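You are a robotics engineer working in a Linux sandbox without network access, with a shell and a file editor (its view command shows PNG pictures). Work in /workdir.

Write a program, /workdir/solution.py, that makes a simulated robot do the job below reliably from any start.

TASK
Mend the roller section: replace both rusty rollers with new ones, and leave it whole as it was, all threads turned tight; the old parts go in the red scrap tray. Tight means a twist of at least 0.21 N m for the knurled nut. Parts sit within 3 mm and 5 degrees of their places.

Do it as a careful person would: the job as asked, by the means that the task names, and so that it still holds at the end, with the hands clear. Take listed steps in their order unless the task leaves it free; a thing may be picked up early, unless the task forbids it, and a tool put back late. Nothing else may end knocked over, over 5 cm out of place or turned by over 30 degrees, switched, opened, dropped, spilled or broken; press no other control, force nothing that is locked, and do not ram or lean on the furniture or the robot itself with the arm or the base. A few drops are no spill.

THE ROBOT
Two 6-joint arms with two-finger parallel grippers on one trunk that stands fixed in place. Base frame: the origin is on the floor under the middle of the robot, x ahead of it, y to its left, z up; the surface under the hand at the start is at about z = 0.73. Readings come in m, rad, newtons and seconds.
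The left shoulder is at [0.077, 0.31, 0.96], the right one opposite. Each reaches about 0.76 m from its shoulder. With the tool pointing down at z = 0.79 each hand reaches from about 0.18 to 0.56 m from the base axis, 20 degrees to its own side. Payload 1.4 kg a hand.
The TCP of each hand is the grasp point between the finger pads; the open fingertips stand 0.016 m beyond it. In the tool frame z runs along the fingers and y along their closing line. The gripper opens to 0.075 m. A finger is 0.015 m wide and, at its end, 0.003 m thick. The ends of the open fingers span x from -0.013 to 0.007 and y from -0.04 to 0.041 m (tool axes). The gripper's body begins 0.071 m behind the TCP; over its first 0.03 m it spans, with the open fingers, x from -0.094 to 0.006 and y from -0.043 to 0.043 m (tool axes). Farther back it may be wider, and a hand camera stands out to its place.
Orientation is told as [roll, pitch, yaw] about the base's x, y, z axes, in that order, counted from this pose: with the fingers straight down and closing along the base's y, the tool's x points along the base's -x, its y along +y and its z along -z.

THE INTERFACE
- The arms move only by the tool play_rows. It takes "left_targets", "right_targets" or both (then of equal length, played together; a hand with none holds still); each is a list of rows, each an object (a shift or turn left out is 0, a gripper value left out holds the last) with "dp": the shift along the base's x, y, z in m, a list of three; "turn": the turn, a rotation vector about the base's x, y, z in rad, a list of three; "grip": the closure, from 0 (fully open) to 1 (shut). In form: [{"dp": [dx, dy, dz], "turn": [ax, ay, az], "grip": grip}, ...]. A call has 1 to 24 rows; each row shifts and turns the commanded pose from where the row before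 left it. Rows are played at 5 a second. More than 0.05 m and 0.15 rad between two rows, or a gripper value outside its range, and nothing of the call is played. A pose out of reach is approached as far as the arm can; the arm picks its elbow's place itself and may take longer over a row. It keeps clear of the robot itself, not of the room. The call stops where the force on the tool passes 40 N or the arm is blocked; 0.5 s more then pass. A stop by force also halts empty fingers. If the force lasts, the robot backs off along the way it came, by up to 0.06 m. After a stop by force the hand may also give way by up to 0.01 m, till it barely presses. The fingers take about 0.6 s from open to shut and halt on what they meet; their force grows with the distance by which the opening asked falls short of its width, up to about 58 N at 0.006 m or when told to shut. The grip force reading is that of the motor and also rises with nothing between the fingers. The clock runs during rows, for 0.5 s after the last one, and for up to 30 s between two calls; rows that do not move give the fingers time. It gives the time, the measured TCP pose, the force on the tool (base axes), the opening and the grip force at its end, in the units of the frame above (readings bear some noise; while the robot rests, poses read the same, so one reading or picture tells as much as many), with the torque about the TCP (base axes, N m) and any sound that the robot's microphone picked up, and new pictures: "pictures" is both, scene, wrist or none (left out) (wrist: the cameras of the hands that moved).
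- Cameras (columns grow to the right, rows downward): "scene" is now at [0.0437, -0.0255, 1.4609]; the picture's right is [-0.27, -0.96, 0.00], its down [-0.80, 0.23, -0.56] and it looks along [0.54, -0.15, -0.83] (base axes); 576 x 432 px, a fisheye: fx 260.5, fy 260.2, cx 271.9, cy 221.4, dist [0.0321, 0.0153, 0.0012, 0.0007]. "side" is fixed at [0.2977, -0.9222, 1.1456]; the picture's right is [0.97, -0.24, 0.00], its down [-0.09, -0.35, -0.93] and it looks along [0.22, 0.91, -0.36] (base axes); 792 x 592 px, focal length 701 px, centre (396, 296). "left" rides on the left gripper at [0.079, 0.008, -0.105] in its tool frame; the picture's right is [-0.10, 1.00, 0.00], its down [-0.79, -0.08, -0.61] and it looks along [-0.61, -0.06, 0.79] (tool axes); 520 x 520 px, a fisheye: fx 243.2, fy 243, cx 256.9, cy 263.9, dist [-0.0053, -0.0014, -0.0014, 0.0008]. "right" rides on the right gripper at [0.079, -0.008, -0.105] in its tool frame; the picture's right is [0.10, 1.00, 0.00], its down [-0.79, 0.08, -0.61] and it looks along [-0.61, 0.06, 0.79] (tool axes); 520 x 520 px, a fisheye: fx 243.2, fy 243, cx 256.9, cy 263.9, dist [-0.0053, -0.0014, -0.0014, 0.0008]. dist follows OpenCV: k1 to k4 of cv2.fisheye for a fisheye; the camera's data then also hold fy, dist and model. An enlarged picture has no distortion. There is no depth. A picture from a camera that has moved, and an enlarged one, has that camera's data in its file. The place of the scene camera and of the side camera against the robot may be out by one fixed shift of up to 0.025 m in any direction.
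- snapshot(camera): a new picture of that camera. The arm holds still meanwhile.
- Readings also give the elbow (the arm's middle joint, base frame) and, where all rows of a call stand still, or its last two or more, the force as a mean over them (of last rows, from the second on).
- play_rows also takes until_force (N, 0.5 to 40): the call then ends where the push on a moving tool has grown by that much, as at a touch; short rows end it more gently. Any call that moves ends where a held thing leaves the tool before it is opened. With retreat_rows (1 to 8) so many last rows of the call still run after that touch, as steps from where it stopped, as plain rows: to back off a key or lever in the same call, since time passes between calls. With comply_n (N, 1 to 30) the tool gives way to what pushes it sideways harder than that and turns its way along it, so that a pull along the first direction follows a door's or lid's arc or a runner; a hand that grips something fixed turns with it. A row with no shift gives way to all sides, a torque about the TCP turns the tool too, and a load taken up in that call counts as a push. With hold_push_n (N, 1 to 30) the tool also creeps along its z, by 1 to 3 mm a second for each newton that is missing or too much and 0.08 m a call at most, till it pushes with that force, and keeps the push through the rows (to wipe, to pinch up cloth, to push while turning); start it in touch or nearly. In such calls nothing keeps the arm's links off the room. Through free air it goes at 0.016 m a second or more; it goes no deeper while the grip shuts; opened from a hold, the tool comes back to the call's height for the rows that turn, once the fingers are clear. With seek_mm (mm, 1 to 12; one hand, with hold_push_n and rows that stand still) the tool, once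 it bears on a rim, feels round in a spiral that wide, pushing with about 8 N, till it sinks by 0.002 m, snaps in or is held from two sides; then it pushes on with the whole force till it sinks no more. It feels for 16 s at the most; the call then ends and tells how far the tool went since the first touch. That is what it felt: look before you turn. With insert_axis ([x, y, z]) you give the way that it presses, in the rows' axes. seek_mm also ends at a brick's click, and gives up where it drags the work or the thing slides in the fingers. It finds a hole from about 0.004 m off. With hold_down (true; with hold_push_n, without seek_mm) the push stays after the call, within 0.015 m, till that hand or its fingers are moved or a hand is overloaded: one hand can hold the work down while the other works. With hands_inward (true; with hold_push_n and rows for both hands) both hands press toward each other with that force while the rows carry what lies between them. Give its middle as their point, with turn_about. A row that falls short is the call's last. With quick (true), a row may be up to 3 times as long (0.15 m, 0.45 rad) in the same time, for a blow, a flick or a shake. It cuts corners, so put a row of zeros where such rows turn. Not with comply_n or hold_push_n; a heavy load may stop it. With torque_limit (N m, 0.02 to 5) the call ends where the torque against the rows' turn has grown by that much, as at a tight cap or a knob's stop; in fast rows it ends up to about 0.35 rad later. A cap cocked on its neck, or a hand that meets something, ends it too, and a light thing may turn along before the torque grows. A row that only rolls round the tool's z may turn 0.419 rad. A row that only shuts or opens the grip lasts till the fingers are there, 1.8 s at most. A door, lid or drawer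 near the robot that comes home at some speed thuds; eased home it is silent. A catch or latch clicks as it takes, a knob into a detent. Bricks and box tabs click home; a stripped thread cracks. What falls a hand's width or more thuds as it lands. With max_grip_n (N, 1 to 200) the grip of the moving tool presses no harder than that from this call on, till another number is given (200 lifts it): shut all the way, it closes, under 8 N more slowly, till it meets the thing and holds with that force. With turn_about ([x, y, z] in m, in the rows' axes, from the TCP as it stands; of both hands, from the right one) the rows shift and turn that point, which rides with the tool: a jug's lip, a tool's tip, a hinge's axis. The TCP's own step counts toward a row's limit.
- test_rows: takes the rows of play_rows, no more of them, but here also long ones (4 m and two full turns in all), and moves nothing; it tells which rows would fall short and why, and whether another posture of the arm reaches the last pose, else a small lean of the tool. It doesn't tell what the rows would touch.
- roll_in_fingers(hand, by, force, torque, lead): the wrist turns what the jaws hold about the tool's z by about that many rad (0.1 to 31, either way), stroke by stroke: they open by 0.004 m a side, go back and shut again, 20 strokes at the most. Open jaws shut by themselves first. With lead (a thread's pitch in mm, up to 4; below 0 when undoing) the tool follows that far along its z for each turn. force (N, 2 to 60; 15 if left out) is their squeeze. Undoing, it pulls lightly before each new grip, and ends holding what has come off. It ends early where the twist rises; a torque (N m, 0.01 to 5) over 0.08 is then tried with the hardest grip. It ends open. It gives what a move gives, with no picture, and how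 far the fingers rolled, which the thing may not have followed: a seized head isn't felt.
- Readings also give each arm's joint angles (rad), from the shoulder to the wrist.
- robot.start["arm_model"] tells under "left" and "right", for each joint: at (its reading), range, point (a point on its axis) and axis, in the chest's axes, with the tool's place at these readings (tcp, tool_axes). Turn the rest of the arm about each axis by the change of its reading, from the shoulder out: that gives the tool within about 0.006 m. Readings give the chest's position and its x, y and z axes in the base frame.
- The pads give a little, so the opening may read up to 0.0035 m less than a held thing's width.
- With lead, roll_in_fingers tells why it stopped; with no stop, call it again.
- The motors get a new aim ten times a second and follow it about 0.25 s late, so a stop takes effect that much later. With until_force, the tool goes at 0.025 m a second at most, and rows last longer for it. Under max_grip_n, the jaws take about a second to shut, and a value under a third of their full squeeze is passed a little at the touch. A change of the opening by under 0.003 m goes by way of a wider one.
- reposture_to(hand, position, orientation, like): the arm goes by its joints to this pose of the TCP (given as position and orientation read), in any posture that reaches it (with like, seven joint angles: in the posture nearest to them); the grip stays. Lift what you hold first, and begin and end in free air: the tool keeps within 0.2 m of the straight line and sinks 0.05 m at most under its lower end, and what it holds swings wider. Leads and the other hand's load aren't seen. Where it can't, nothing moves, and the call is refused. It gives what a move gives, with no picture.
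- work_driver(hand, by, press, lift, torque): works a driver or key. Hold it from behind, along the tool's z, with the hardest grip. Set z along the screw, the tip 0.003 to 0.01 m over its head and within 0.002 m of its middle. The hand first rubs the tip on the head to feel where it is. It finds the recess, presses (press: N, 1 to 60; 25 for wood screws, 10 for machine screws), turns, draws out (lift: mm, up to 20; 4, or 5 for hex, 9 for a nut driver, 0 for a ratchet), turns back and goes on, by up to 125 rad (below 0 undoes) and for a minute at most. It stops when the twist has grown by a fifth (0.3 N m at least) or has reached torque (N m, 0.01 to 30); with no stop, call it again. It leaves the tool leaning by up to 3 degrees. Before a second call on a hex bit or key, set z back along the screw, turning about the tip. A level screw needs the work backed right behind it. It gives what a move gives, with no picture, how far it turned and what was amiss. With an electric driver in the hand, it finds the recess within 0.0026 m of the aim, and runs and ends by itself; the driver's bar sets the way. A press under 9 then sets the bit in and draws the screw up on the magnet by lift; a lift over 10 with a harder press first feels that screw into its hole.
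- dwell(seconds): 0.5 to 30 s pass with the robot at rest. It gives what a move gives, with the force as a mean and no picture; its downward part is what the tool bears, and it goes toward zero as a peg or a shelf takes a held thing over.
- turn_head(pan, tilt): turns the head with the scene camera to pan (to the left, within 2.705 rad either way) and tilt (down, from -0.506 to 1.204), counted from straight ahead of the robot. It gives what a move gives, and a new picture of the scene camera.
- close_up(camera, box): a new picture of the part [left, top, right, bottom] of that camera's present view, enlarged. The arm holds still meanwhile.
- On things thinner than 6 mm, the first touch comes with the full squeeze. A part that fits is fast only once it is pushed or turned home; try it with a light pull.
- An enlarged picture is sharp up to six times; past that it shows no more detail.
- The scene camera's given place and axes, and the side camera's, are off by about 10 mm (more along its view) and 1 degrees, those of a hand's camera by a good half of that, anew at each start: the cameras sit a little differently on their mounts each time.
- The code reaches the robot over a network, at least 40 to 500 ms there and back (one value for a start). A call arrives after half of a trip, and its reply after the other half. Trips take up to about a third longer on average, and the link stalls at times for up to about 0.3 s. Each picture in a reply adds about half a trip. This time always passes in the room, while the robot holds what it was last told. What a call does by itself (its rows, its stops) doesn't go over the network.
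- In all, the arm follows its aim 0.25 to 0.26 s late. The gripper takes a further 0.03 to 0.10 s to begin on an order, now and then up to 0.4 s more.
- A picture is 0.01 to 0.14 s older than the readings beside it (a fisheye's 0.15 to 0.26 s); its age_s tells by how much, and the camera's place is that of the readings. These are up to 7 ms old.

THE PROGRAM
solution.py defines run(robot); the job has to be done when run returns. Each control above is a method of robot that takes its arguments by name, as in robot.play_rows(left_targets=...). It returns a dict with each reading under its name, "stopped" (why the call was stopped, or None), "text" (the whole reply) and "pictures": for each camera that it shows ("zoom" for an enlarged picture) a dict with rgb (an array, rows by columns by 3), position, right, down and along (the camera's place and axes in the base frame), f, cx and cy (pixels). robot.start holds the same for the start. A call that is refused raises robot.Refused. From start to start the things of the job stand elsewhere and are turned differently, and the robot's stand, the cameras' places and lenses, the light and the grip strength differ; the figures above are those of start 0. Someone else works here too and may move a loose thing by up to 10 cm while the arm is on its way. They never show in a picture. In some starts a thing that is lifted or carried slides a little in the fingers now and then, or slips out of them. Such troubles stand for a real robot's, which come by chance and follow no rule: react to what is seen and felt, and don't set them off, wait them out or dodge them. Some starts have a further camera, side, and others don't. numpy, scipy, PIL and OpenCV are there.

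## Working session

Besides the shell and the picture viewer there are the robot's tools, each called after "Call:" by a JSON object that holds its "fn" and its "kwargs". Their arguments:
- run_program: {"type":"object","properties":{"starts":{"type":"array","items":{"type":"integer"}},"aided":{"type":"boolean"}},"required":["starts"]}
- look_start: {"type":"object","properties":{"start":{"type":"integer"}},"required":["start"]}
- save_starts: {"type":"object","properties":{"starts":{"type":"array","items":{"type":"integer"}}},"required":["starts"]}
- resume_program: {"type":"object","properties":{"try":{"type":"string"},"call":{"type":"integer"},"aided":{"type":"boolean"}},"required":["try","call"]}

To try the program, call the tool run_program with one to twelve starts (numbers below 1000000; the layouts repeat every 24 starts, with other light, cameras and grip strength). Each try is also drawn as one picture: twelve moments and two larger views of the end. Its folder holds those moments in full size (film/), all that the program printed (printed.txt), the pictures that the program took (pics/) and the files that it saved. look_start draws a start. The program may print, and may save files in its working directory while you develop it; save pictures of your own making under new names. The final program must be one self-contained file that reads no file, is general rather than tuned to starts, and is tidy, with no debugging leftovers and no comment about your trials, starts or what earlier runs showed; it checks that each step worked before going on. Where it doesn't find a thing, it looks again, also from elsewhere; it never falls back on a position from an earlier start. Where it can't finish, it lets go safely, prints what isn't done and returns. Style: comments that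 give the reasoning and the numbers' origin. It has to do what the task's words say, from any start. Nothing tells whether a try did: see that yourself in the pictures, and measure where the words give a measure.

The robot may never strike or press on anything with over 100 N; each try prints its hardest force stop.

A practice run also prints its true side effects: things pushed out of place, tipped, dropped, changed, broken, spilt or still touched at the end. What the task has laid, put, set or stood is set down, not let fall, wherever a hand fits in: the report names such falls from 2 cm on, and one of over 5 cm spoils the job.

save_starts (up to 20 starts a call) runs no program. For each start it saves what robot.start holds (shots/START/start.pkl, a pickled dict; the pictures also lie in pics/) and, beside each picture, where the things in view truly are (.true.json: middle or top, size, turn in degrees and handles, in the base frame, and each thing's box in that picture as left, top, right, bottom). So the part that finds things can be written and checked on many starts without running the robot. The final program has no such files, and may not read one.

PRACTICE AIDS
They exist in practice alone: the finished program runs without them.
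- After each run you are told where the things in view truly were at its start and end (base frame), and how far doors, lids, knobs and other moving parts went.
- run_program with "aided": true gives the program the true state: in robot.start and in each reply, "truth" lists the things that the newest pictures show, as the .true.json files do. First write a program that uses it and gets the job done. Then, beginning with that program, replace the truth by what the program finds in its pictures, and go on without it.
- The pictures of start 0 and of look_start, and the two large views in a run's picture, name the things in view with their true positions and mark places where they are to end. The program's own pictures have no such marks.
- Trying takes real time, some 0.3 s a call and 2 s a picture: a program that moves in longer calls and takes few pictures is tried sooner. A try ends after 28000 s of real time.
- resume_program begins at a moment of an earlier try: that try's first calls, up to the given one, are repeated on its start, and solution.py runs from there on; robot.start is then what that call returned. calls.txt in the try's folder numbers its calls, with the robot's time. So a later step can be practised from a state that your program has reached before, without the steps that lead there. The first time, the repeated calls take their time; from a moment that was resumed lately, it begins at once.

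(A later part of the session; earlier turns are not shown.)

```bash
cd /workdir; cat src/p50_plan.py src/p58_bench.py
```

```text
# The empty hand comes and goes along its own axis over this length, from where its camera sees the thing well.
BACK = pose((0, 0, -0.05))


def raised(T, height):
    return pose(height * Z) @ T


def reach_cost(arm, *ways):
    """How near the joints come to their ends in any of these like arrays of tool poses; infinite if too near."""
    room = np.min([arm.chain.room(arm.cal.postures(way.reshape(-1, 4, 4))) for way in ways], 0)
    # The margin leaves room for the dead bands and for a change of the calibration.
    return np.where(room.min(1) > 0.05, 3 * np.exp(-room / 0.15).sum(1), np.inf).reshape(ways[0].shape[:-2])


def crowding(widths, obstacles, *ways):
    """How near the hand comes to the obstacles, at any of some openings, in any of these like arrays of tool poses."""
    balls = np.unique(np.vstack([hand_balls(width) for width in widths]), axis=0)
    gap = np.min([clearance(way.reshape(-1, 4, 4), balls, obstacles) for way in ways], 0)
    return np.where(gap > 0.001, (0.003 / np.maximum(gap, 0.001)) ** 2, np.inf).reshape(ways[0].shape[:-2])


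def strain(arm, poses, grip, obstacles, cost=0.0, batch=900):
    """Adds to `cost` how awkward each tool pose is, with the ways into it and out of it. In each row of poses the
    most promising are tried against the obstacles, a batch at a time, only until one of them is clear."""
    slant = np.arccos(np.clip(-poses[..., 2, 2], -1, 1))
    cost = cost + slant ** 2 + reach_cost(arm, poses, raised(poses, grip.lift), poses @ BACK)
    rank = np.argsort(np.argsort(cost, -1), -1) // batch
    total = np.full(cost.shape, np.inf)
    for turn in range(8):
        tried = np.isfinite(cost) & (rank == turn) & np.isinf(total.min(-1, keepdims=True))
        some = poses[tried]
        total[tried] = cost[tried] + crowding(grip.widths, obstacles, some, raised(some, grip.lift), some @ BACK)
    return total


def best_holds(arm, grip, here, costs, there, obstacles):
    """For each pose `there`, the cost of the best hold that serves it and one of the poses `here`, which have
    their own `costs`, and the tool's pose at the latter."""
    here, costs = variants(grip, here, costs)
    poses = here @ grip.holds[:, None]
    travel = 0.1 * np.abs(arm.cal.postures(poses.reshape(-1, 4, 4)) - arm.q).sum(1).reshape(poses.shape[:2])
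    cost = strain(arm, poses, grip, obstacles, grip.costs[:, None] + costs + travel, 14)
    poses, cost = poses[np.arange(len(poses)), cost.argmin(1)], cost.min(1)
    kept = np.argsort(cost)[:max(8, 100000 // (len(there) * len(grip.alike)))]
    far = (there[:, None, None] @ grip.alike[:, None] @ grip.holds[kept]).reshape(len(there), -1, 4, 4)
    total = strain(arm, far, grip, obstacles, np.tile(cost[kept], len(grip.alike)), max(4, 1500 // len(there)))
    return total.min(1), poses[kept[total.argmin(1) % len(kept)]]


def variants(grip, poses, costs):
    """All the poses that come to the same as these, with their costs."""
    return (poses[:, None] @ grip.alike).reshape(-1, 4, 4), np.repeat(costs, len(grip.alike))


def misfit(part):
    """How far a part is from its home, as a share of the 3 mm and 5 degrees allowed."""
    axis = 2 if part.kind is NUT else 0
    angle = np.arcsin(min(1, np.linalg.norm(np.cross(part.T[:3, axis], part.home[:3, axis]))))
    return max(np.linalg.norm(part.T[:3, 3] - part.home[:3, 3]) / 0.003, np.degrees(angle) / 5)


def apart(T, thing):
    """How far a thing's middle or its ends are from where the pose T would put them, either way round."""
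    skew = np.linalg.norm(np.cross(T[:3, 0], thing.T[:3, 0])) * (thing.kind is not NUT)
    return np.linalg.norm(T[:3, 3] - thing.T[:3, 3]) + skew * thing.high[0]


def spots(thing, mat, obstacles, step, turn):
    """Poses in which a thing can lie on the free mat, `step` m and `turn` degrees apart, with a cost for each."""
    grip = thing.kind.grip
    every = max(1, round(step / mat.cell))
    places = mat.points[::every, ::every][mat.space[::every, ::every] > 0.02] + thing.kind.rest * Z
    turns = np.radians(np.arange(-90, 90, turn)) if grip.span > 0.05 else [0.0]
    poses = np.concatenate([np.tile(turned(Z * (heading(thing.T[:3, 0]) + a)), (len(places), 1, 1)) for a in turns])
    poses[:, :3, 3] = np.tile(places, (len(turns), 1))
    centres = poses[:, None, :3, 3] + poses[:, None, :3, 0] * grip.balls[:, :1]
    room = (mat.room(centres) - grip.balls[:, 3]).min(1)
    poses, room = poses[room > 0.01], room[room > 0.01]
    room = np.minimum(room, clearance(poses, grip.balls, [b for b in obstacles if b is not ROOM], 0.06))
    poses, room = poses[room > 0.01], room[room > 0.01]
    return poses, (0.025 / room) ** 2


def tray_places(arms, tray, obstacles, first):
    """Poses for a roller on the tray's floor. For the `first`, the cost is that of the best place it leaves."""
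    grip = ROLLER_GRIP
    poses = np.array([tray.T @ pose((x, y, 0.0235), rot(Z * yaw)) for x in (-0.013, 0, 0.013)
                      for y in np.linspace(-0.04, 0.04, 7) for yaw in (-0.15, 0, 0.15)])
    poses = poses[clearance(raised(poses, 0.004), grip.balls, obstacles) > 0.003]
    costs = 0.01 / clearance(raised(poses, 0.015), grip.balls, obstacles)
    if first:
        tools = (poses[:, None, None] @ grip.alike[:, None] @ grip.holds).reshape(len(poses), -1, 4, 4)
        cost = np.min([strain(arm, tools, grip, obstacles, np.tile(grip.costs, len(grip.alike)), 25) for arm in arms], 0)
        place, _ = able = np.nonzero(np.isfinite(cost))
        for i, T in enumerate(poses):
            there = [Thing(OLD_ROLLER, T)]
            apart = (clearance(poses, grip.balls, there) > 0.008)[place]
            left = cost[able][apart] + crowding([grip.opening + 0.004], there, tools[able][apart])
            costs[i] += min(left.min(initial=np.inf), 30)
    return poses, costs - costs.min(initial=np.inf)


def turning(arm, centre, obstacles):
    """The best way for this arm to turn a nut on its stud: a merit, the hold, and the run of headings (rad)."""
    headings = heading(centre - arm.chain.base) + np.radians(np.arange(-150, 151, 5))
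    nuts = np.array([pose(centre, rot(Z * a)) for a in headings])
    best = -np.inf, None, None
    for grasp, cost in zip(NUT_GRIP.holds, NUT_GRIP.costs):
        ways = nuts @ grasp, raised(nuts @ grasp, 0.024)
        awkward = reach_cost(arm, *ways) + crowding(NUT_GRIP.widths, obstacles, *ways)
        for first, last in np.flatnonzero(np.diff(np.r_[0, awkward < 3.5, 0])).reshape(-1, 2):
            merit = min(last - first - 1, 36) / 8 - cost - 2 * np.median(awkward[first:last])
            if last - first > 8 and merit > best[0]:
                best = merit, grasp, (headings[first], headings[last - 1])
    return best


def vantage(arm, point, swing, obstacles):
    """A tool pose from which the hand's camera looks at a point, turned by `swing` against the line from the
    shoulder; the nearest that is easy to reach."""
    toward = heading(point - arm.chain.base)
    poses, costs = [], []
    for back in np.arange(0, 0.5, 0.04):
        for height in (0.15, 0.19, 0.23):
            for lean in (0.0, 0.35):
                for share in (1.0, 0.5):
                    place = point * (1, 1, 0) - back * rot(Z * toward) @ X + (TABLE_Z + height) * Z
                    poses.append(pose(place, tool_axes(toward + share * swing, lean)))
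                    # The camera looks 37 degrees ahead of the fingers; the best view lies just beyond them.
                    seen = unit(apply(inv(poses[-1] @ arm.cal.mount), point))
                    costs.append(6 * back + 8 * height + 2 * (1 - share) + 3 * np.sum((seen[:2] - (0, -0.1)) ** 2))
    poses = np.array(poses)
    cost = costs + reach_cost(arm, poses) + 100 * crowding([FULL_OPENING], obstacles, poses)
    return poses[cost.argmin()] if np.isfinite(cost.min()) else None


def lifted(arm, q, rise):
    """A posture with the tool higher up; an outstretched arm can only rise if it also draws back."""
    T = arm.cal.tool(q)
    out = (T[:3, 3] - arm.chain.base) * (1, 1, 0)
    T[:3, 3] += rise * Z - unit(out) * np.clip(np.linalg.norm(out) - 0.38, 0, rise)
    return np.clip(arm.cal.postures(T[None])[0], *(arm.chain.limits + [[0.06], [-0.06]]))


def route(arm, goal, width, obstacles):
    """Postures, one for each row, that take the arm and its load to a posture: straight by its joints if that
    keeps clear of the obstacles, else over them."""
    balls = hand_balls(width)
    if arm.held:
        load = arm.held.kind.grip.balls
        balls = np.vstack([balls, np.column_stack([apply(arm.grasp, load[:, :3]), load[:, 3]])])

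    # Someone may have put a loose thing anywhere on the table, so ways stay above the tallest of them.
    obstacles = obstacles and [*obstacles, Body(ROOM.solids[:1], pose(0.03 * Z))]
    best = -np.inf, None
    for rise in (0, 0.025, 0.05, 0.08, 0.12, 0.17):
        corners = [arm.q, lifted(arm, arm.q, rise), lifted(arm, goal, rise), goal] if rise else [arm.q, goal]
        postures = []
        for a, b in zip(corners, corners[1:]):
            # These steps keep the tool under about 0.2 m and 0.6 rad a second.
            count = 1 + int(np.max(np.abs(b - a) / (0.07, 0.07, 0.09, 0.11, 0.11, 0.12)))
            postures += [a + (b - a) * (i + 1) / count for i in range(count)]
        poses = np.array([arm.tool] + [arm.cal.tool(q) for q in postures])
        gaps = clearance(poses, balls, obstacles)
        ends = [0.7 * gaps[i] + 0.3 * np.linalg.norm(poses[:, :3, 3] - poses[i, :3, 3], axis=1) for i in (0, -1)]
        spare = np.min((gaps - np.minimum(np.minimum(*ends), 0.022))[1:-1], initial=1)
        if spare > best[0]:
            best = spare, postures
        if spare >= 0:
            break
    return best[1]


class GiveUp(Exception):
    """A step can't be done."""


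class Bench:
    """What is known of the things on the table, and the looking that keeps it true."""

    # The square of the table that the arms can reach.
    MIDDLE, HALF = np.array([0.45, 0.08]), 0.7

    def __init__(self, robot):
        self.robot = robot
        self.arms = [Arm(robot, name) for name in ("right", "left")]
        self.out = list(self.arms)
        self.fixtures, self.things, self.spares, self.reserved = [ROOM], [], [], {}
        self.frame, self.mat = None, None
        self.scene_fix = np.eye(4)
        self.setbacks = 0

    def bodies(self, *without):
        return [b for b in self.fixtures + [t for t in self.things if not t.lost] if b not in without]

    def all_of(self, kind):
        return [t for t in self.things if t.kind is kind]

    def varied(self, choices):
        """The choices in an order that changes with each setback, so that a new try looks from elsewhere."""
        return np.roll(choices, -self.setbacks)

    def travel(self, arm, q, width=None):
        arm.follow(route(arm, q, max(arm.width, width or 0), self.bodies(arm.held)), width=width)

    def stow(self, arm):
        """Swings an arm out to its own side, where it is clear of the other one and of the scene camera's view."""
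        if arm in self.out:
            yaw = np.sign(arm.chain.base[1]) * np.radians(75)
            place = arm.chain.base + rot(Z * yaw) @ (0.33, 0, 0.08)
            self.travel(arm, arm.cal.angles(pose(place, tool_axes(yaw, 0.26))))
            self.out.remove(arm)

    def go(self, arm, T, width=None):
        """Takes a tool to a pose over the table; only one arm is there at a time."""
        for other in self.arms:
            if other is not arm:
                self.stow(other)
        self.out = [arm]
        self.travel(arm, arm.cal.angles(T), width)

    def enlarged(self, whole, points):
        pixels = whole.project(points)
        corners = np.clip([pixels.min(0), pixels.max(0)], 0, np.array(whole.rgb.shape[1::-1]) - 1).astype(int)
        view = View(self.robot.close_up(camera="scene", box=corners.ravel().tolist())["pictures"]["zoom"])
        view.T = self.scene_fix @ view.T
        return view

    def scene(self):
        """The whole table from the head, and enlarged views of its right, middle and left."""
        for arm in self.arms:
            self.stow(arm)
        whole = View(self.robot.turn_head(pan=float(self.varied((0.1, -0.1, 0.3))[0]), tilt=1.0)["pictures"]["scene"])
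        whole.T = self.scene_fix @ whole.T
        return [whole] + [self.enlarged(whole, [(x, y, TABLE_Z) for x in (0.15, 0.45, 0.8) for y in ys])
                          for ys in ((-0.65, -0.15), (-0.25, 0.3), (0.2, 0.8))]

    def find_section(self, views):
        """Finds the section by its yellow bars. That it stands level on the table also corrects the scene camera."""
        score, F = TopView(views, TABLE_Z + 0.06, self.MIDDLE, self.HALF).matches(FRAME_PATTERN, HALF_TURN, 1)[0]
        F[2, 3] = TABLE_Z
        if F[:2, 0] @ F[:2, 3] < 0:
            F = F @ turned(Z * np.pi)
        view = self.enlarged(views[0], apply(F, [(u, v, 0.03) for u in (-0.16, 0.16) for v in (-0.22, 0.22)]))
        fixed = [Body(frame_solids(), F)] + [Thing(BAR, F @ seat, True) for seat in BAR_SEATS]
        motion, share, _ = fit(view, fixed, [], F[:3, 3], spread((0.012, 0.012, 0.015), (1, 1, 2)))
        F = motion @ F
        rust = [colour_share(view, Thing(OLD_ROLLER, F @ seat), []) for seat in ROLLER_SEATS]
        if score < 0.35 or share < 0.4 or sorted(rust)[2] < 0.3:
            raise Setback("the roller section was not found")
        parts = [Thing(OLD_ROLLER if r >= sorted(rust)[2] else NEW_ROLLER, F @ seat, True)
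                 for r, seat in zip(rust, ROLLER_SEATS)]
        parts += [Thing(kind, F @ seat, True) for kind, seats in ((BAR, BAR_SEATS), (NUT, NUT_SEATS)) for seat in seats]
        frame = Body(frame_solids(), F)
        motion = fit(view, [frame, *parts], [], F[:3, 3], spread(0.005, 1), np.zeros(6))[0]
        F = motion @ F
        level = moved(np.eye(4), np.r_[0, 0, 0, np.cross(F[:3, 2], Z)], view.T[:3, 3])
        level = raised(level, TABLE_Z - apply(level, F[:3, 3])[2])
        for body in (frame, *parts):
            body.home = body.T = level @ motion @ body.T
        for each in views:
            each.T = level @ each.T
        self.scene_fix, self.frame = level @ self.scene_fix, frame
        self.fixtures, self.things = [ROOM, frame], parts

    def survey(self):
        views = self.scene()
        self.find_section(views)
        self.mat = Mat(views, self.MIDDLE, self.HALF)
        # The leaflet stands behind the section and faces the robot; it is only an obstacle.
        top = TopView(views, TABLE_Z, apply(self.frame.T, (0.18, 0, 0)), 0.4, self.bodies(ROOM))
        score, T = top.matches(LEAFLET_PATTERN, heading(self.frame.T[:3, 0]) + np.radians(np.arange(-24, 25, 3)), 1)[0]
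        if score > 0.3:
            self.fixtures.append(Body(leaflet_solids(), T))
        loose = [Thing(kind, self.frame.T, lost=True) for kind in (TRAY, CRADLE, NEW_ROLLER, NEW_ROLLER)]
        self.things += loose
        self.spares = loose[2:]
        # Spares and their cradle may cover each other, so what was missed gets a second look.
        for thing in 2 * loose:
            if thing.lost:
                self.spot(thing, views, self.MIDDLE, self.HALF)
        self.mat.survey(self.bodies(ROOM))

    def others(self, thing):
        """What may hide a thing in a picture."""
        return self.bodies(thing, ROOM) + [arm.body() for arm in self.out]

    def empty_seats(self, thing):
        """The places in the section that such a thing fits and that no other one fills."""
        seats = {NUT_GRIP: NUT_SEATS, BAR_GRIP: BAR_SEATS, ROLLER_GRIP: ROLLER_SEATS}.get(thing.kind.grip, [])
        taken = [t.T[:3, 3] for t in self.things if t.kind.grip is thing.kind.grip and t is not thing and not t.lost]
        return [T for T in (self.frame.T @ seat for seat in seats)
                if all(np.linalg.norm(place - T[:3, 3]) > 0.02 for place in taken)]

    def spot(self, thing, views, centre, half):
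        """Hunts for a thing in these views; True if it was found. What it may lie in or on hides nothing."""
        beneath = [t for t in self.things if t.kind.bed and t is not thing and not t.lost]
        known = [body for body in self.others(thing) if body not in beneath]
        T = hunt(views, thing.kind, known, beneath, centre, half, self.mat)
        if T is not None:
            thing.T, thing.lost = T, False
        return T is not None

    def spot_seated(self, thing, view):
        """Whether the view shows a part in one of its seats; a nut may stand higher on its stud."""
        for seat in self.empty_seats(thing):
            T, share = refine(view, Thing(thing.kind, raised(seat, 0.003 * (thing.kind is NUT))), self.others(thing),
                              ON_STUD if thing.kind is NUT else None)
            if share > 0.6 and np.linalg.norm(T[:2, 3] - seat[:2, 3]) < 0.004 and T[2, 3] - seat[2, 3] < 0.011:
                thing.T, thing.lost, thing.seated = T, False, thing.kind is NUT
                return True
        return False

    def look(self, arm, mount=False):
        """A picture from a hand. The frame, where it shows, corrects the arm's calibration."""
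        view = arm.look()
        if mount and not arm.learn_mount(view):
            raise Setback("the fingers were not seen")
        seated = [t for t in self.things if t.seated]
        exact = [self.frame] + [t for t in seated if t.kind is BAR]
        rough = [t for t in seated if t not in exact]
        view.placed = arm.learn_pose(view, exact, rough, self.bodies(ROOM, *exact, *rough))
        return view

    def look_at(self, point, swing, arm=None, mount=False):
        arm = arm or self.nearest_arm(point)
        T = vantage(arm, point, swing, self.bodies())
        if T is None:
            raise Setback("there is no place to look from")
        self.go(arm, T, FULL_OPENING)
        return self.look(arm, mount)

    def calibrate(self, arm):
        """Views of the section from three sides tell the arm's errors apart, and may show what it hid before."""
        arm.cal = Calibration(arm.chain, arm.cal.mount)
        for i, swing in enumerate(self.varied((0.0, 0.9, -0.9))):
            view = self.look_at(self.frame.T[:3, 3], swing, arm, i == 0)
            if not view.placed:
                raise Setback(f"the {arm.name} hand's camera did not find the section")
            for thing in self.things:
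                if thing.lost and thing.kind is not CRADLE and i > 0:
                    self.spot(thing, [view], self.frame.T[:3, 3], 0.35)

    def nearest_arm(self, point):
        return min(self.arms, key=lambda arm: np.linalg.norm(point - arm.chain.base))

    def locate(self, view, thing):
        """Brings a thing's place up to date from a hand's view; a loose one may have been moved by a hand's width."""
        T, share = refine(view, thing, self.others(thing), ON_STUD if thing.seated and thing.kind is NUT else None)
        if share < 0.65 and not thing.seated and self.spot(thing, [view], thing.T[:3, 3], 0.28):
            found, better = refine(view, thing, self.others(thing))
            T, share = (found if better else thing.T, 1.0) if better >= share else (T, share)
        if not share:
            thing.lost, thing.seated = True, False
            raise Setback(f"the {thing.kind.name} is not where it was")
        thing.T = T

    def changes(self, view, point, but):
        """Whether the view shows that one of the loose things around a point has been moved, which is noted."""
        changed = False
        for thing in self.things:
            before, others = thing.T, self.others(thing)
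            if thing is but or thing.seated or thing.lost or np.linalg.norm(before[:3, 3] - point) > 0.3:
                continue
            if len(showing(view, thing, others)) > 100:
                T, share = refine(view, thing, others)
                if share > 0.6:
                    thing.T = T
                elif colour_share(view, thing, others) < 0.85:
                    self.spot(thing, [view], before[:3, 3], 0.26)
                if apart(before, thing) > (0.02 if thing.kind is CRADLE else 0.008):
                    changed = True
                else:
                    thing.T = before
        return changed

    def search(self, thing):
        """Looks for a thing if it is lost: around its last place, from the head, then all over the mat."""
        def found_near(point, swing):
            view = self.look_at(point, swing)
            return self.spot_seated(thing, view) or self.spot(thing, [view], point, 0.35)

        if not thing.lost or any(found_near(thing.T[:3, 3], swing) for swing in self.varied((0.0, 0.8, -0.8))):
            return
        if self.spot(thing, self.scene(), self.MIDDLE, self.HALF):
            return
        places = [apply(self.frame.T, (u, v, 0)) for v in (-0.4, -0.15, 0.15, 0.4) for u in (-0.15, 0.1)]
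        if not any(found_near(place, 0.0) for place in places):
            raise GiveUp(f"a {thing.kind.name} could not be found")

    def check_grasp(self, arm):
        """Measures how the held thing sits in the fingers, and returns the view. The fingers keep it centred and
        square between them; it has slid only if a wider search fits clearly better than its last place does."""
        thing, view = arm.held, self.look(arm)
        tool, others = arm.tool, self.others(thing)
        skew = np.cross(thing.T[:3, 0], unit(np.cross(tool[:3, 1], np.cross(thing.T[:3, 0], tool[:3, 1]))))
        thing.T = moved(thing.T, np.r_[0, 0, 0, skew])
        thing.T = pose(-tool[:3, 1] * apply(inv(tool), thing.T[:3, 3])[1]) @ thing.T
        best = np.eye(4), 0.0
        for scale, first, margin in ((0.5, np.zeros(6), 0), (1, None, 0.06), (2.5, None, 0.12)):
            root = scale * spread(*thing.kind.grip.slide, tool) + spread(0.0006, 0.4, tool)
            root[:3] += np.cross(root[3:].T, thing.T[:3, 3] - tool[:3, 3]).T
            motion, share, _ = fit(view, [thing], others, thing.T[:3, 3], root, first)
            if share - margin > best[1]:
                best = motion, share - margin
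            if best[1] > 0.8:
                break
        if best[1] < 0.35:
            raise Setback(f"the {thing.kind.name} does not show in the fingers as it should")
        thing.T = best[0] @ thing.T
        arm.carry(thing)
        return view
```

```bash
cd /workdir; cat src/p15_parts.py src/p17_grip.py; cat dev/mk.sh; ls dev; cat dev/o.sh
```

```text
# Sizes in m, measured in enlarged pictures of the hand cameras. The section's own axes are u along the rollers
# and away from the robot, v along the bars and z up from the table. A bar or roller lies along its own x.
TABLE_Z = 0.73
RAIL_U = 0.093
RAIL_TOP = 0.05
SLOT_V = (-0.105, -0.035, 0.035, 0.105)
AXLE_Z = 0.044
PIN_V = 0.145
PIN_TOP = 0.06
STUD_TOP = 0.08
BAR_HEIGHT = 0.018
KNOB_Z = 0.014
ROLLER_SEATS = [pose((0, v, AXLE_Z)) for v in SLOT_V]
BAR_SEATS = [pose((u, 0, RAIL_TOP + BAR_HEIGHT / 2), rot(Z * np.pi / 2)) for u in (-RAIL_U, RAIL_U)]
NUT_SEATS = [pose((u, 0, RAIL_TOP + BAR_HEIGHT + KNOB_Z)) for u in (-RAIL_U, RAIL_U)]


def frame_solids():
    """The rails' tops shine, while their upright faces mirror the table and show no edge against it."""
    solids = [box((-0.085, 0.085), (side * 0.1215, side * 0.16), (0, 0.004), STEEL) for side in (-1, 1)]
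    cuts = [-0.16] + [v + side * 0.007 for v in SLOT_V for side in (-1, 1)] + [0.16]
    for u in (-RAIL_U, RAIL_U):
        us = u - 0.008, u + 0.008
        solids.append(box(us, (-0.16, 0.16), (0, RAIL_TOP - 0.0003), MIRROR, False))
        solids += [box(us, vs, (RAIL_TOP - 0.0003, RAIL_TOP), STEEL) for vs in zip(cuts[::2], cuts[1::2])]
        solids.append(Drum((u, 0, RAIL_TOP), (u, 0, STUD_TOP), 0.004, MIRROR, False))
        solids += [Drum((u, v, RAIL_TOP), (u, v, PIN_TOP), 0.003, MIRROR, False) for v in (-PIN_V, PIN_V)]
    return solids


def bar_solids():
    top = BAR_HEIGHT / 2
    return [box((-0.16, 0.16), (-0.008, 0.008), (-top, top), YELLOW)] + [
        Drum((x, 0, top - 0.001), (x, 0, top + 0.0001), radius, HOLE)
        for x, radius in ((-PIN_V, 0.0033), (0, 0.005), (PIN_V, 0.0033))]


def nut_solids():
    """The nut's origin is the middle of its knob; a brass collar lies under that."""
    return [Drum(-0.007 * Z, 0.007 * Z, 0.015, DARK), Drum(0.007 * Z, 0.0071 * Z, 0.015, SHEEN, False),
            Drum(-KNOB_Z * Z, -0.007 * Z, 0.0075, MIRROR, False)]


def roller_solids(rusty):
    return [Drum(-0.078 * X, 0.078 * X, 0.02, RUST if rusty else STEEL),
            Drum(-0.0825 * X, 0.0825 * X, 0.0195, DARK if rusty else BLUE), Drum(-0.1 * X, 0.1 * X, 0.005, STEEL)]


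def tray_solids():
    walls = [box((side * 0.119, side * 0.123), (-0.078, 0.078), (0, 0.045), RED) for side in (-1, 1)]
    walls += [box((-0.123, 0.123), (side * 0.074, side * 0.078), (0, 0.045), RED) for side in (-1, 1)]
    return walls + [box((-0.123, 0.123), (-0.078, 0.078), (0, 0.003), RED, False)]


def cradle_solids():
    return [box((-0.07, 0.07), (-0.075, 0.075), (0, 0.018), DARK)]


def leaflet_solids():
    """An A3 sheet on a stand that leans back by 27 degrees; its origin is the middle of its front edge."""
    return [Block([(x, y, z) for x, z in ((0, 0), (0.135, 0.265), (0.19, 0)) for y in (-0.21, 0.21)], MIRROR, False)]


# A finger is a wedge with these cross sections in the tool frame: z, its two bounds in x, and its thickness.
FINGER = np.array([(0.016, -0.008, 0.0047, 0.0031), (-0.0135, -0.0293, 0.0063, 0.0071),
                   (-0.05, -0.0525, 0.0073, 0.0211)])
FULL_OPENING = 0.075
ROOM = Body([box((-1, 2), (-2, 2), (TABLE_Z - 0.1, TABLE_Z), TABLE, False),
             box((-0.1, 0.16), (-0.45, 0.45), (0.8, 0.895), DARK, False)], np.eye(4))


def hand_solids(width):
    solids = [box((-0.096, 0.008), (-0.045 - width / 4, 0.045 + width / 4), (-0.2, -0.064), HAND, False)]
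    for side in (-1, 1):
        solids.append(box((-0.06, 0.008), (side * width / 2, side * (width / 2 + 0.025)), (-0.064, -0.0502), HAND, False))
        for pair in zip(FINGER, FINGER[1:]):
            solids.append(Block([(x, side * (width / 2 + y), z) for z, x0, x1, thick in pair
                                 for x in (x0, x1) for y in (0.0004, thick)], HAND))
    return solids


def hand_balls(width):
    """Balls that fill the fingers, the gripper's body, the wrist and the camera on its stalk."""
    balls = []
    for z in (0.0145, 0.009, 0.002, -0.006, -0.015, -0.026, -0.038, -0.05):
        x0, x1, thick = (np.interp(-z, -FINGER[:, 0], FINGER[:, k]) for k in (1, 2, 3))
        r = thick / 2
        balls += [(x, side * (width / 2 + r), z, r) for side in (-1, 1) for x in np.linspace(x0 + r, x1 - r, 3)]
    balls += [(x, y, -0.086, 0.017) for x in np.linspace(-0.079, -0.009, 3) for y in np.linspace(-0.036, 0.036, 3)]
    balls += [(-0.044, 0, z, 0.045) for z in (-0.12, -0.17, -0.23)]
    balls += [(0.083, 0, -0.111, 0.021), (0.055, 0, -0.118, 0.012), (0.025, 0, -0.122, 0.012)]
    return np.array(balls)


def hold(pitch, reach, offset=0.0, tilt=0.0, yaw=0.0):
    """The tool in a thing's axes. The fingertips pass the thing's x axis by `reach` at `offset` from its middle,
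    and the tool leans along that axis by `pitch` and across it by `tilt` (degrees)."""
    pitch, tilt, yaw = np.radians([pitch, tilt, yaw])
    # The pad's middle lies 3 mm beside the tool's axis.
    return pose(offset * X, rot(X * tilt) @ tool_axes(yaw, pitch)) @ pose((0.003, 0, reach - FINGER[0, 0]))


class Grip:
    """How a sort of thing is held: its `holds` with a cost for each, the turns that leave it `alike`, its `size`
    between the fingers and their `opening` around it, its weight (N), the `lift` that takes it clear of its
    seat, how far it may `slide` in the hand (m, degrees; tool axes), and balls that fill it."""

    def __init__(self, solids, holds, alike, size, opening, weight, lift, slide, balls):
        poses, costs = (np.array(column) for column in zip(*holds))
        clear = clearance(poses, hand_balls(opening), [Body(solids, np.eye(4))]) > 0.004
        self.holds, self.costs, self.alike = poses[clear], costs[clear], np.array(alike)
        self.size, self.opening, self.weight, self.lift, self.slide = size, opening, weight, lift, slide
        self.widths, self.balls = (size, opening), np.array(balls)
        self.span = np.max(self.balls[:, 0] + self.balls[:, 3])

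    def fits(self, width):
        """Whether shut fingers at this width hold such a thing; the pads give, so it reads up to 3.5 mm too thin."""
        return -0.0045 < width - self.size < 0.004


# An upright hold in the middle is the surest; a leaning one, or one off the middle, only adds reach.
NUT_GRIP = Grip(nut_solids(), [(hold(lean, 0.007), (lean / 30) ** 2) for lean in (0, 10, 20, 28, 35, 42, 47)],
                [turned(Z * a) for a in np.radians(np.arange(0, 360, 15))],
                0.03, 0.052, 0.4, 0.016, ((0.003, 0, 0.002), (0, 3, 0)), [(0, 0, 0, 0.016)])
BAR_GRIP = Grip(bar_solids(),
                [(hold(pitch, 0.006 - abs(pitch) / 8000 - abs(tilt) / 4000, offset, tilt, yaw),
                  (pitch / 25) ** 2 + (tilt / 5) ** 2 + (offset / 0.04) ** 2)
                 for pitch in (-28, -20, -12, 0, 12, 24, 32, 38) for tilt in range(-18, 19, 3)
                 for offset in (-0.04, 0, 0.04) for yaw in (0, 180)],
                [np.eye(4)], 0.016, 0.036, 2.5, 0.042, ((0.006, 0, 0.003), (4, 4, 0)),
                [(x, 0, 0, 0.01) for x in np.linspace(-0.15, 0.15, 21)])
ROLLER_GRIP = Grip(roller_solids(False),
                   [(hold(pitch, reach, offset), (pitch / 35) ** 2 + (offset / 0.04) ** 2 + (0.011 - reach) / 0.008)
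                    for pitch in (-25, -12, 0, 15, 30, 40, 48) for reach in (0.0065, 0.011)
                    for offset in np.linspace(-0.066, 0.066, 7)],
                   [turned(X * a) @ turned(Z * b) for a in np.radians([0, -12, 12, -24, 24, -36, 36]) for b in (0, np.pi)],
                   0.04, 0.052, 2.5, 0.045, ((0.008, 0, 0.004), (0, 5, 0)),
                   [(x, 0, 0, 0.02) for x in np.linspace(-0.066, 0.066, 9)] + [(x, 0, 0, 0.006) for x in (-0.094, 0.094)])
#!/bin/bash
# mk.sh 'json cfg' [extra files] : dev build ; mk.sh final : clean build
cd /workdir; parts=$(for p in p10_geom p20_fit p15_parts p17_grip p25_find p30_kin p40_arm p50_plan p55_nut p58_bench p60_job; do echo src/$p.py; done)
if [ "$1" = final ]; then cat $parts > solution.py; else echo "${1:-{\}}" > dev/cfg.json; shift; cat $parts dev/x_pick.py dev/x_tail.py "$@" > solution.py; fi
python3 -c "compile(open('solution.py').read(),'s','exec')"; date
cfg.json
dw.py
e4.py
e5.py
e6.py
e7.py
ed.py
mk.sh
mock.py
o.sh
replay.py
t_fit.py
t_map.py
t_survey.py
x_log.py
x_pick.py
x_tail.py
#!/bin/bash
# o.sh run from to
grep -v -e "allow a turn about the tool's z of\", \[[-0-9., ]*\])\]$" -e "'taken'" -e "of its own" /workdir/runs/$1/out.txt | awk -v a=${2:-0} -v b=${3:-9999} '{n=substr($1,2)+0; if (substr($1,1,1)!="[" || (n>=a && n<=b)) print}' | cut -c1-175
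```

```bash
cd /workdir; cat dev/x_pick.py dev/x_tail.py; cat dev/e7.py; cat dev/ed.py; ls runs | tail -20; nproc
```

```text
import pickle, io, os, time, json, traceback
np.set_printoptions(precision=2,suppress=True,linewidth=200)
def mm(t): return np.r_[t[:3]*1e3,np.degrees(t[3:])]
_G=globals()
_NAMED={id(v):k for k,v in list(_G.items()) if isinstance(v,(Kind,Grip)) or v is ROOM}
_NAMED.update({id(v.solids):k+'.solids' for k,v in list(_G.items()) if isinstance(v,Kind)})
class Pk(pickle.Pickler):
    light=False
    def persistent_id(s,o):
        if isinstance(o,type) and _G.get(o.__name__) is o and o.__module__==Job.__module__: return o.__name__
        if id(o) in _NAMED: return _NAMED[id(o)]
        if type(o).__name__=='Spy': return 'ROBOT'
        if s.light and isinstance(o,(Mat,View)): return 'None'
class Un(pickle.Unpickler):
    robot=None
    def persistent_load(s,k): return s.robot if k=='ROBOT' else eval(k,_G)
def dumps(o,light=True):
    f=io.BytesIO(); p=Pk(f,4); p.light=light; p.dump(o); return f.getvalue()
def loads(b,robot=None):
    u=Un(io.BytesIO(b)); u.robot=robot; return u.load()
def stream(path):
    with open(path,'rb') as f:
        while True:
            try: yield pickle.load(f)
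            except (EOFError,pickle.UnpicklingError): return


OUT=open('out.txt','w'); CALLS=open('calls.pkl','wb'); STATES=open('states.pkl','wb')
class S: shares=[]; n=0; t=0; job=None; truth=[]; F=None; tag=''; cpu=time.process_time(); last={}
def P(*a): print('[%d %.0f]'%(S.n,S.t),*a,file=OUT); OUT.flush()
class Spy:
    def __init__(s,r): s._r=r; s.start=r.start; s.Refused=r.Refused
    def __getattr__(s,name):
        def f(**k):
            r=getattr(s._r,name)(**k); S.n+=1; S.t=r.get('time',S.t)
            if r.get('truth'): S.truth=r['truth']
            if 'left_position' in r: S.last=r
            pickle.dump(dict(n=S.n,name=name,tag=S.tag,args=k,r={a:b for a,b in r.items() if a!='pictures'},pics={c:{a:(b if a!='rgb' else cv2.imencode('.png',b)[1]) for a,b in p.items()} for c,p in r.get('pictures',{}).items()}),CALLS); CALLS.flush()
            odd=[a for a in r if a not in s.start and 'allow a turn' not in a and 'of its own' not in a and a not in ('taken','stops so far') and a not in('stopped','truth','pictures','text') and 'mean' not in a]
            if r.get('stopped') or odd: P('   !',(r.get('stopped') or '')[:130],[(a,r[a]) for a in odd])
            return r
        return f
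def state(what,**k): pickle.dump(dict(n=S.n,what=what,job=dumps(S.job),**k),STATES); STATES.flush()
TN={'nut':'knurled nut','bar':'guide bar','rusty roller':'rusty roller','new roller':'steel roller','scrap tray':'red scrap tray','cradle':'roller cradle'}
def inF(T):
    A=inv(S.job.frame.T)@T; return np.r_[A[:3,3]*1e3,np.degrees(wrap(heading(A[:3,0]),np.pi)),np.degrees(np.arcsin(A[2,0]))].round(1)
def terr(thing):
    if S.F is None:
        b=[t for t in S.truth if t['name']=='guide bar']
        if len(b)==2 and all(t.seated for t in S.job.all_of(BAR)):
            c=np.mean([t['centre'] for t in b],0); F=pose((c[0],c[1],0.73),rot(Z*np.radians(b[0]['yaw']+90)))
            S.F=F if F[:3,0]@S.job.frame.T[:3,0]>0 else F@turned(Z*np.pi)
        if S.F is None: return ''
    T=S.F@inv(S.job.frame.T)@thing.T
    c=[t for t in S.truth if t['name']==TN[thing.kind.name] and 'centre' in t]
    if not c: return ''
    t=min(c,key=lambda t:np.linalg.norm(T[:3,3]-t['centre']))
    return 'err %s yaw %.1f tilt(true) %.1f'%(((T[:3,3]-t['centre'])@S.F[:3,:3]*1e3).round(1),np.degrees(wrap(heading(T[:3,0])-np.radians(t['yaw']+90),np.pi)) if thing.kind is not NUT else 0,t.get('tilt',0))
def hook(cls,name):
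    def deco(g):
        f=getattr(cls,name); h=lambda *a,**k:g(f,*a,**k); h.__name__=name; setattr(cls,name,h)
    return deco
_fit=fit
def fit(*a,**k):
    r=_fit(*a,**k); S.share=r[1]; S.shares.append(r[1]); return r
@hook(Bench,'look')
def _(f,s,arm,*a,**k):
    state('look',arm=arm.name); T=arm.tool; v=f(s,arm,*a,**k)
    P('  look',arm.name[0],'placed %.2f'%S.share if v.placed else 'unplaced %.2f'%S.share,mm(between(T,arm.tool)).round(1)); return v
@hook(Bench,'locate')
def _(f,s,view,t):
    T=t.T; S.shares=[]; r=f(s,view,t); P('  locate',t.kind.name,'/'.join('%.0f'%(100*x) for x in S.shares),inF(t.T),'moved',mm(between(T,t.T)).round(1),terr(t)); state('located',arm=s.out[0].name); return r
@hook(Bench,'changes')
def _(f,s,*a):
    b=[t.T for t in s.things]; r=f(s,*a)
    for T,t in zip(b,s.things):
        if T is not t.T: P('  CHANGE',t.kind.name,inF(T),'->',inF(t.T),terr(t))
    return r
@hook(Bench,'check_grasp')
def _(f,s,arm,*a,**k):
    g=arm.grasp; S.shares=[]; r=f(s,arm,*a,**k); P('  grasp',arm.held.kind.name,'/'.join('%.0f'%(100*x) for x in S.shares[2:]),'w %.1f'%(arm.width*1e3),inF(arm.held.T),'slid',mm(between(g,arm.grasp)).round(1),terr(arm.held)); state('grasp',arm=arm.name); return r
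@hook(Bench,'survey')
def _(f,s):
    f(s); P(' frame',s.frame.T[:3,3]*1e3,np.degrees(heading(s.frame.T[:3,0])).round(1),'leaflet',[inF(b.T) for b in s.fixtures[2:]])
    for t in s.things:
        if not t.seated: P('  ',t.kind.name,'LOST' if t.lost else inF(t.T),terr(t))
@hook(Bench,'search')
def _(f,s,t):
    if t.lost: P(' SEARCH',t.kind.name); f(s,t); P(' found',inF(t.T),terr(t))
@hook(Job,'plan')
def _(f,s,thing,goals,costs):
    r=f(s,thing,goals,costs); H=inv(thing.T)@r[1]
    P(' plan %s[%s off%.0f p%.0f t%.0f%s]'%(thing.kind.name,r[0].name[0],H[0,3]*1e3,np.degrees(np.arcsin(r[1][:3,2]@thing.T[:3,0])),np.degrees(np.arcsin(r[1][2,1])),'' if r[2] is goals else ' VIA')); return r
@hook(Job,'reach')
def _(f,s,arm,thing,T):
    b=thing.T; r=f(s,arm,thing,T)
    P(' reach',r,mm(between(thing.T@inv(b)@T,arm.tool)).round(1) if r else ''); return r
@hook(Job,'lower')
def _(f,s,arm,*a,**k):
    t=arm.held; r='failed'
    try: r=f(s,arm,*a,**k); return r
    finally: P(' lower',r,inF(t.T),'F',arm.reply[arm.name+'_contact_force'])
@hook(Job,'wrench')
def _(f,s,*a):
    w=f(s,*a); P(' turn[%s lean%.0f win%.0f]'%(w.arm.name[0],np.degrees(np.arccos(-w.grasp[2,2])),np.degrees(w.last-w.first))); return w
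@hook(Wrench,'stroke')
def _(f,s,*a,**k):
    r=f(s,*a,**k); n=s.arm.name; rp=s.arm.reply
    P('  stroke','%.2f'%s.turns,'w %.1f'%(s.arm.width*1e3),'G',rp[n+'_gripper_force'],'Tz',rp[n+'_torque'][2],'F',rp[n+'_contact_force'],'at',(((s.arm.tool@inv(s.grasp))[:3,3]-s.nut.home[:3,3])*1e3).round(1)); return r
@hook(Setback,'__init__')
def _(f,s,*a):
    if 'torque' not in a[0]: P('SETBACK',a[0][:90])
    return f(s,*a)
@hook(Wrench,'comes_off')
def _(f,s):
    z=s.arm.tool[2,3]; g=s.arm.glide; zs=[]
    def spy(*a,**k): g(*a,**k); zs.append((round((s.arm.tool[2,3]-z)*1e3,1),s.arm.reply[s.arm.name+'_contact_force'][2]))
    s.arm.glide=spy
    try: r=f(s)
    finally: del s.arm.glide
    P('  pull',r,*['%.1f mm %.0f N;'%q for q in zs]); return r
def run(robot):
    r=Spy(robot); first=0; S.truth=robot.start.get('truth',[])
    cfg=json.load(open('/workdir/dev/cfg.json'))
    if robot.start.get('time',1)==0 and 'arm_model' in robot.start and not cfg.get('resume') and not cfg.get('state'): job=Job(r)
    elif cfg.get('state'):
        run_,n,what=cfg['state']; job=loads([s for s in stream(f'/workdir/runs/{run_}/states.pkl') if s['n']==n and s['what']==what][-1]['job'],r); S.n=n; first=99
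        S.F=[c for c in stream(f'/workdir/runs/{run_}/check.pkl')][-1]['F']; job.mat=loads(open(f'/workdir/runs/{run_}/mat.pkl','rb').read())
        for a in job.arms:
            if not hasattr(a,'sent'):
                a.sent=a.chain.forward(a.chain.at)[0]; a.lead=np.array([-1,1])[:,None]*np.array([0.0055,0.022,0.013,0.014,0.014,0.01])
                for c in stream(f'/workdir/runs/{run_}/calls.pkl'):
                    if c['n']<=n and c['name']=='play_rows':
                        for x in c['args'].get(a.name+'_targets',[]): a.sent=moved(a.sent,np.r_[x['dp'],x['turn']].round(4))
    else:
        run_,first=cfg['resume']; c=[c for c in stream(f'/workdir/runs/{run_}/check.pkl') if c['step']==first][0]
        job=loads(c['job'],r); S.n,S.t,S.F=c['n'],c['t'],c['F']
        if job.mat is None and first>0: job.mat=loads(open(f'/workdir/runs/{run_}/mat.pkl','rb').read())
    S.job=job; CK=open('check.pkl','wb')
    try:
        for i,(task,*step) in enumerate(job.steps()):
            if i<first: continue
            if i>=cfg.get('until',99): break
            if job.mat and not os.path.exists('mat.pkl'):
                v,job.mat.views=job.mat.views,None; open('mat.pkl','wb').write(dumps(job.mat,False)); job.mat.views=v
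            pickle.dump(dict(step=i,n=S.n,t=S.t,F=S.F,job=dumps(job)),CK); CK.flush()
            S.tag=task; P('STEP',i,step[0].__name__,*[a.kind.name for a in step[1:] if isinstance(a,Thing)],'cpu %.0f'%(time.process_time()-S.cpu))
            job.attempt(*step)
        if 'extra' in _G: extra(job)
        P('DONE')
    except GiveUp as e: P('GIVEUP',task,e); print('GIVEUP',task,e)
    except Exception: P(traceback.format_exc()); print('EXC')

def extra(job):
    cfg=json.load(open('/workdir/dev/cfg.json')); far=job.frame.T[0,3]>0.45
    nut=job.all_of(NUT)[int(far)]; w=job.wrench_on(nut); arm=w.arm; n=arm.name
    def txt(r): return [l[:330] for l in r['text'].split('\n') if not l.startswith(('left_','right_','chest','head','time','truth')) and 'allow a turn' not in l][:3]
    def show(tag):
        r=arm.reply; P(tag,inF(arm.held.T) if arm.held else '','F',r[n+'_contact_force'],'sent-read',None if arm.sent is None else mm(between(arm.chain.forward(arm.q)[0],arm.sent)).round(1))
    def probe():
        out=[]
        for i in range(9):
            st=Wrench.stroke; arm.follow(w.arc(w.angle-0.12,False)[1:]*(4 if i==0 else 1),2,0.0,free=False); a=arm.reply[n+'_torque'][2]; arm.rest(); out.append('%.1f:%.2f/%.2f'%(arm.width*1e3,a,arm.reply[n+'_torque'][2]))
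        P('probe',*out)
    w.turns=0; w.undo(); job.check_grasp(arm); P('lead',(arm.lead*1e3).round(0).tolist())
    goal=w.nut_at(w.middle,6)
    for off in ((0,0,0),(0.003,0.001,0),(-0.001,-0.003,0)):
        g=pose(off)@goal; above=raised(g,0.012)
        for i in range(3):
            arm.settle(above@inv(arm.grasp),0.0001,0.02,1); job.check_grasp(arm)
        arm.glide(raised(g,0.002)@inv(arm.grasp),0.025,free=False); show('down')
        t=S.t
        r=arm.robot.play_rows(**{n+'_targets':[{}]*2},hold_push_n=6,seek_mm=5,insert_axis=[0,0,-1]); arm.read(r); arm.sent=None
        P('seek %.1f s'%(S.t-t),txt(r)); show('sought')
        arm.rest(); job.check_grasp(arm)
        t=S.t
        try:
            arm.resume(); P('resume %.1f s'%(S.t-t),txt(arm.reply)); show('resumed')
        except Exception as e: P('refused',e); arm.sent=arm.chain.forward(arm.q)[0]
        arm.glide(raised(arm.tool,0.018),0.03,free=False); show('lifted')
    P('lead',(arm.lead*1e3).round(0).tolist())
    job.attempt(job.screw_on,nut); P('lead',(arm.lead*1e3).round(0).tolist())
def ed(p,*pairs):
    p='/workdir/'+p; s=open(p).read()
    for a,b in zip(pairs[::2],pairs[1::2]):
        if isinstance(a,tuple):
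            i=s.index(a[0]); j=s.index(a[1],i) if a[1] else len(s); s=s[:i]+b+s[j:]
        else:
            assert s.count(a)==1,(p,s.count(a),a[:60]); s=s.replace(a,b)
    open(p,'w').write(s)
010_start10
010_start4
011_start0
011_start1
011_start10
012_start0
012_start1
012_start10
012_start4
013_start0
014_start4
015_start0
015_start1
015_start10
015_start4
016_start1
017_start1
017_start4
018_start1
018_start4
2
```

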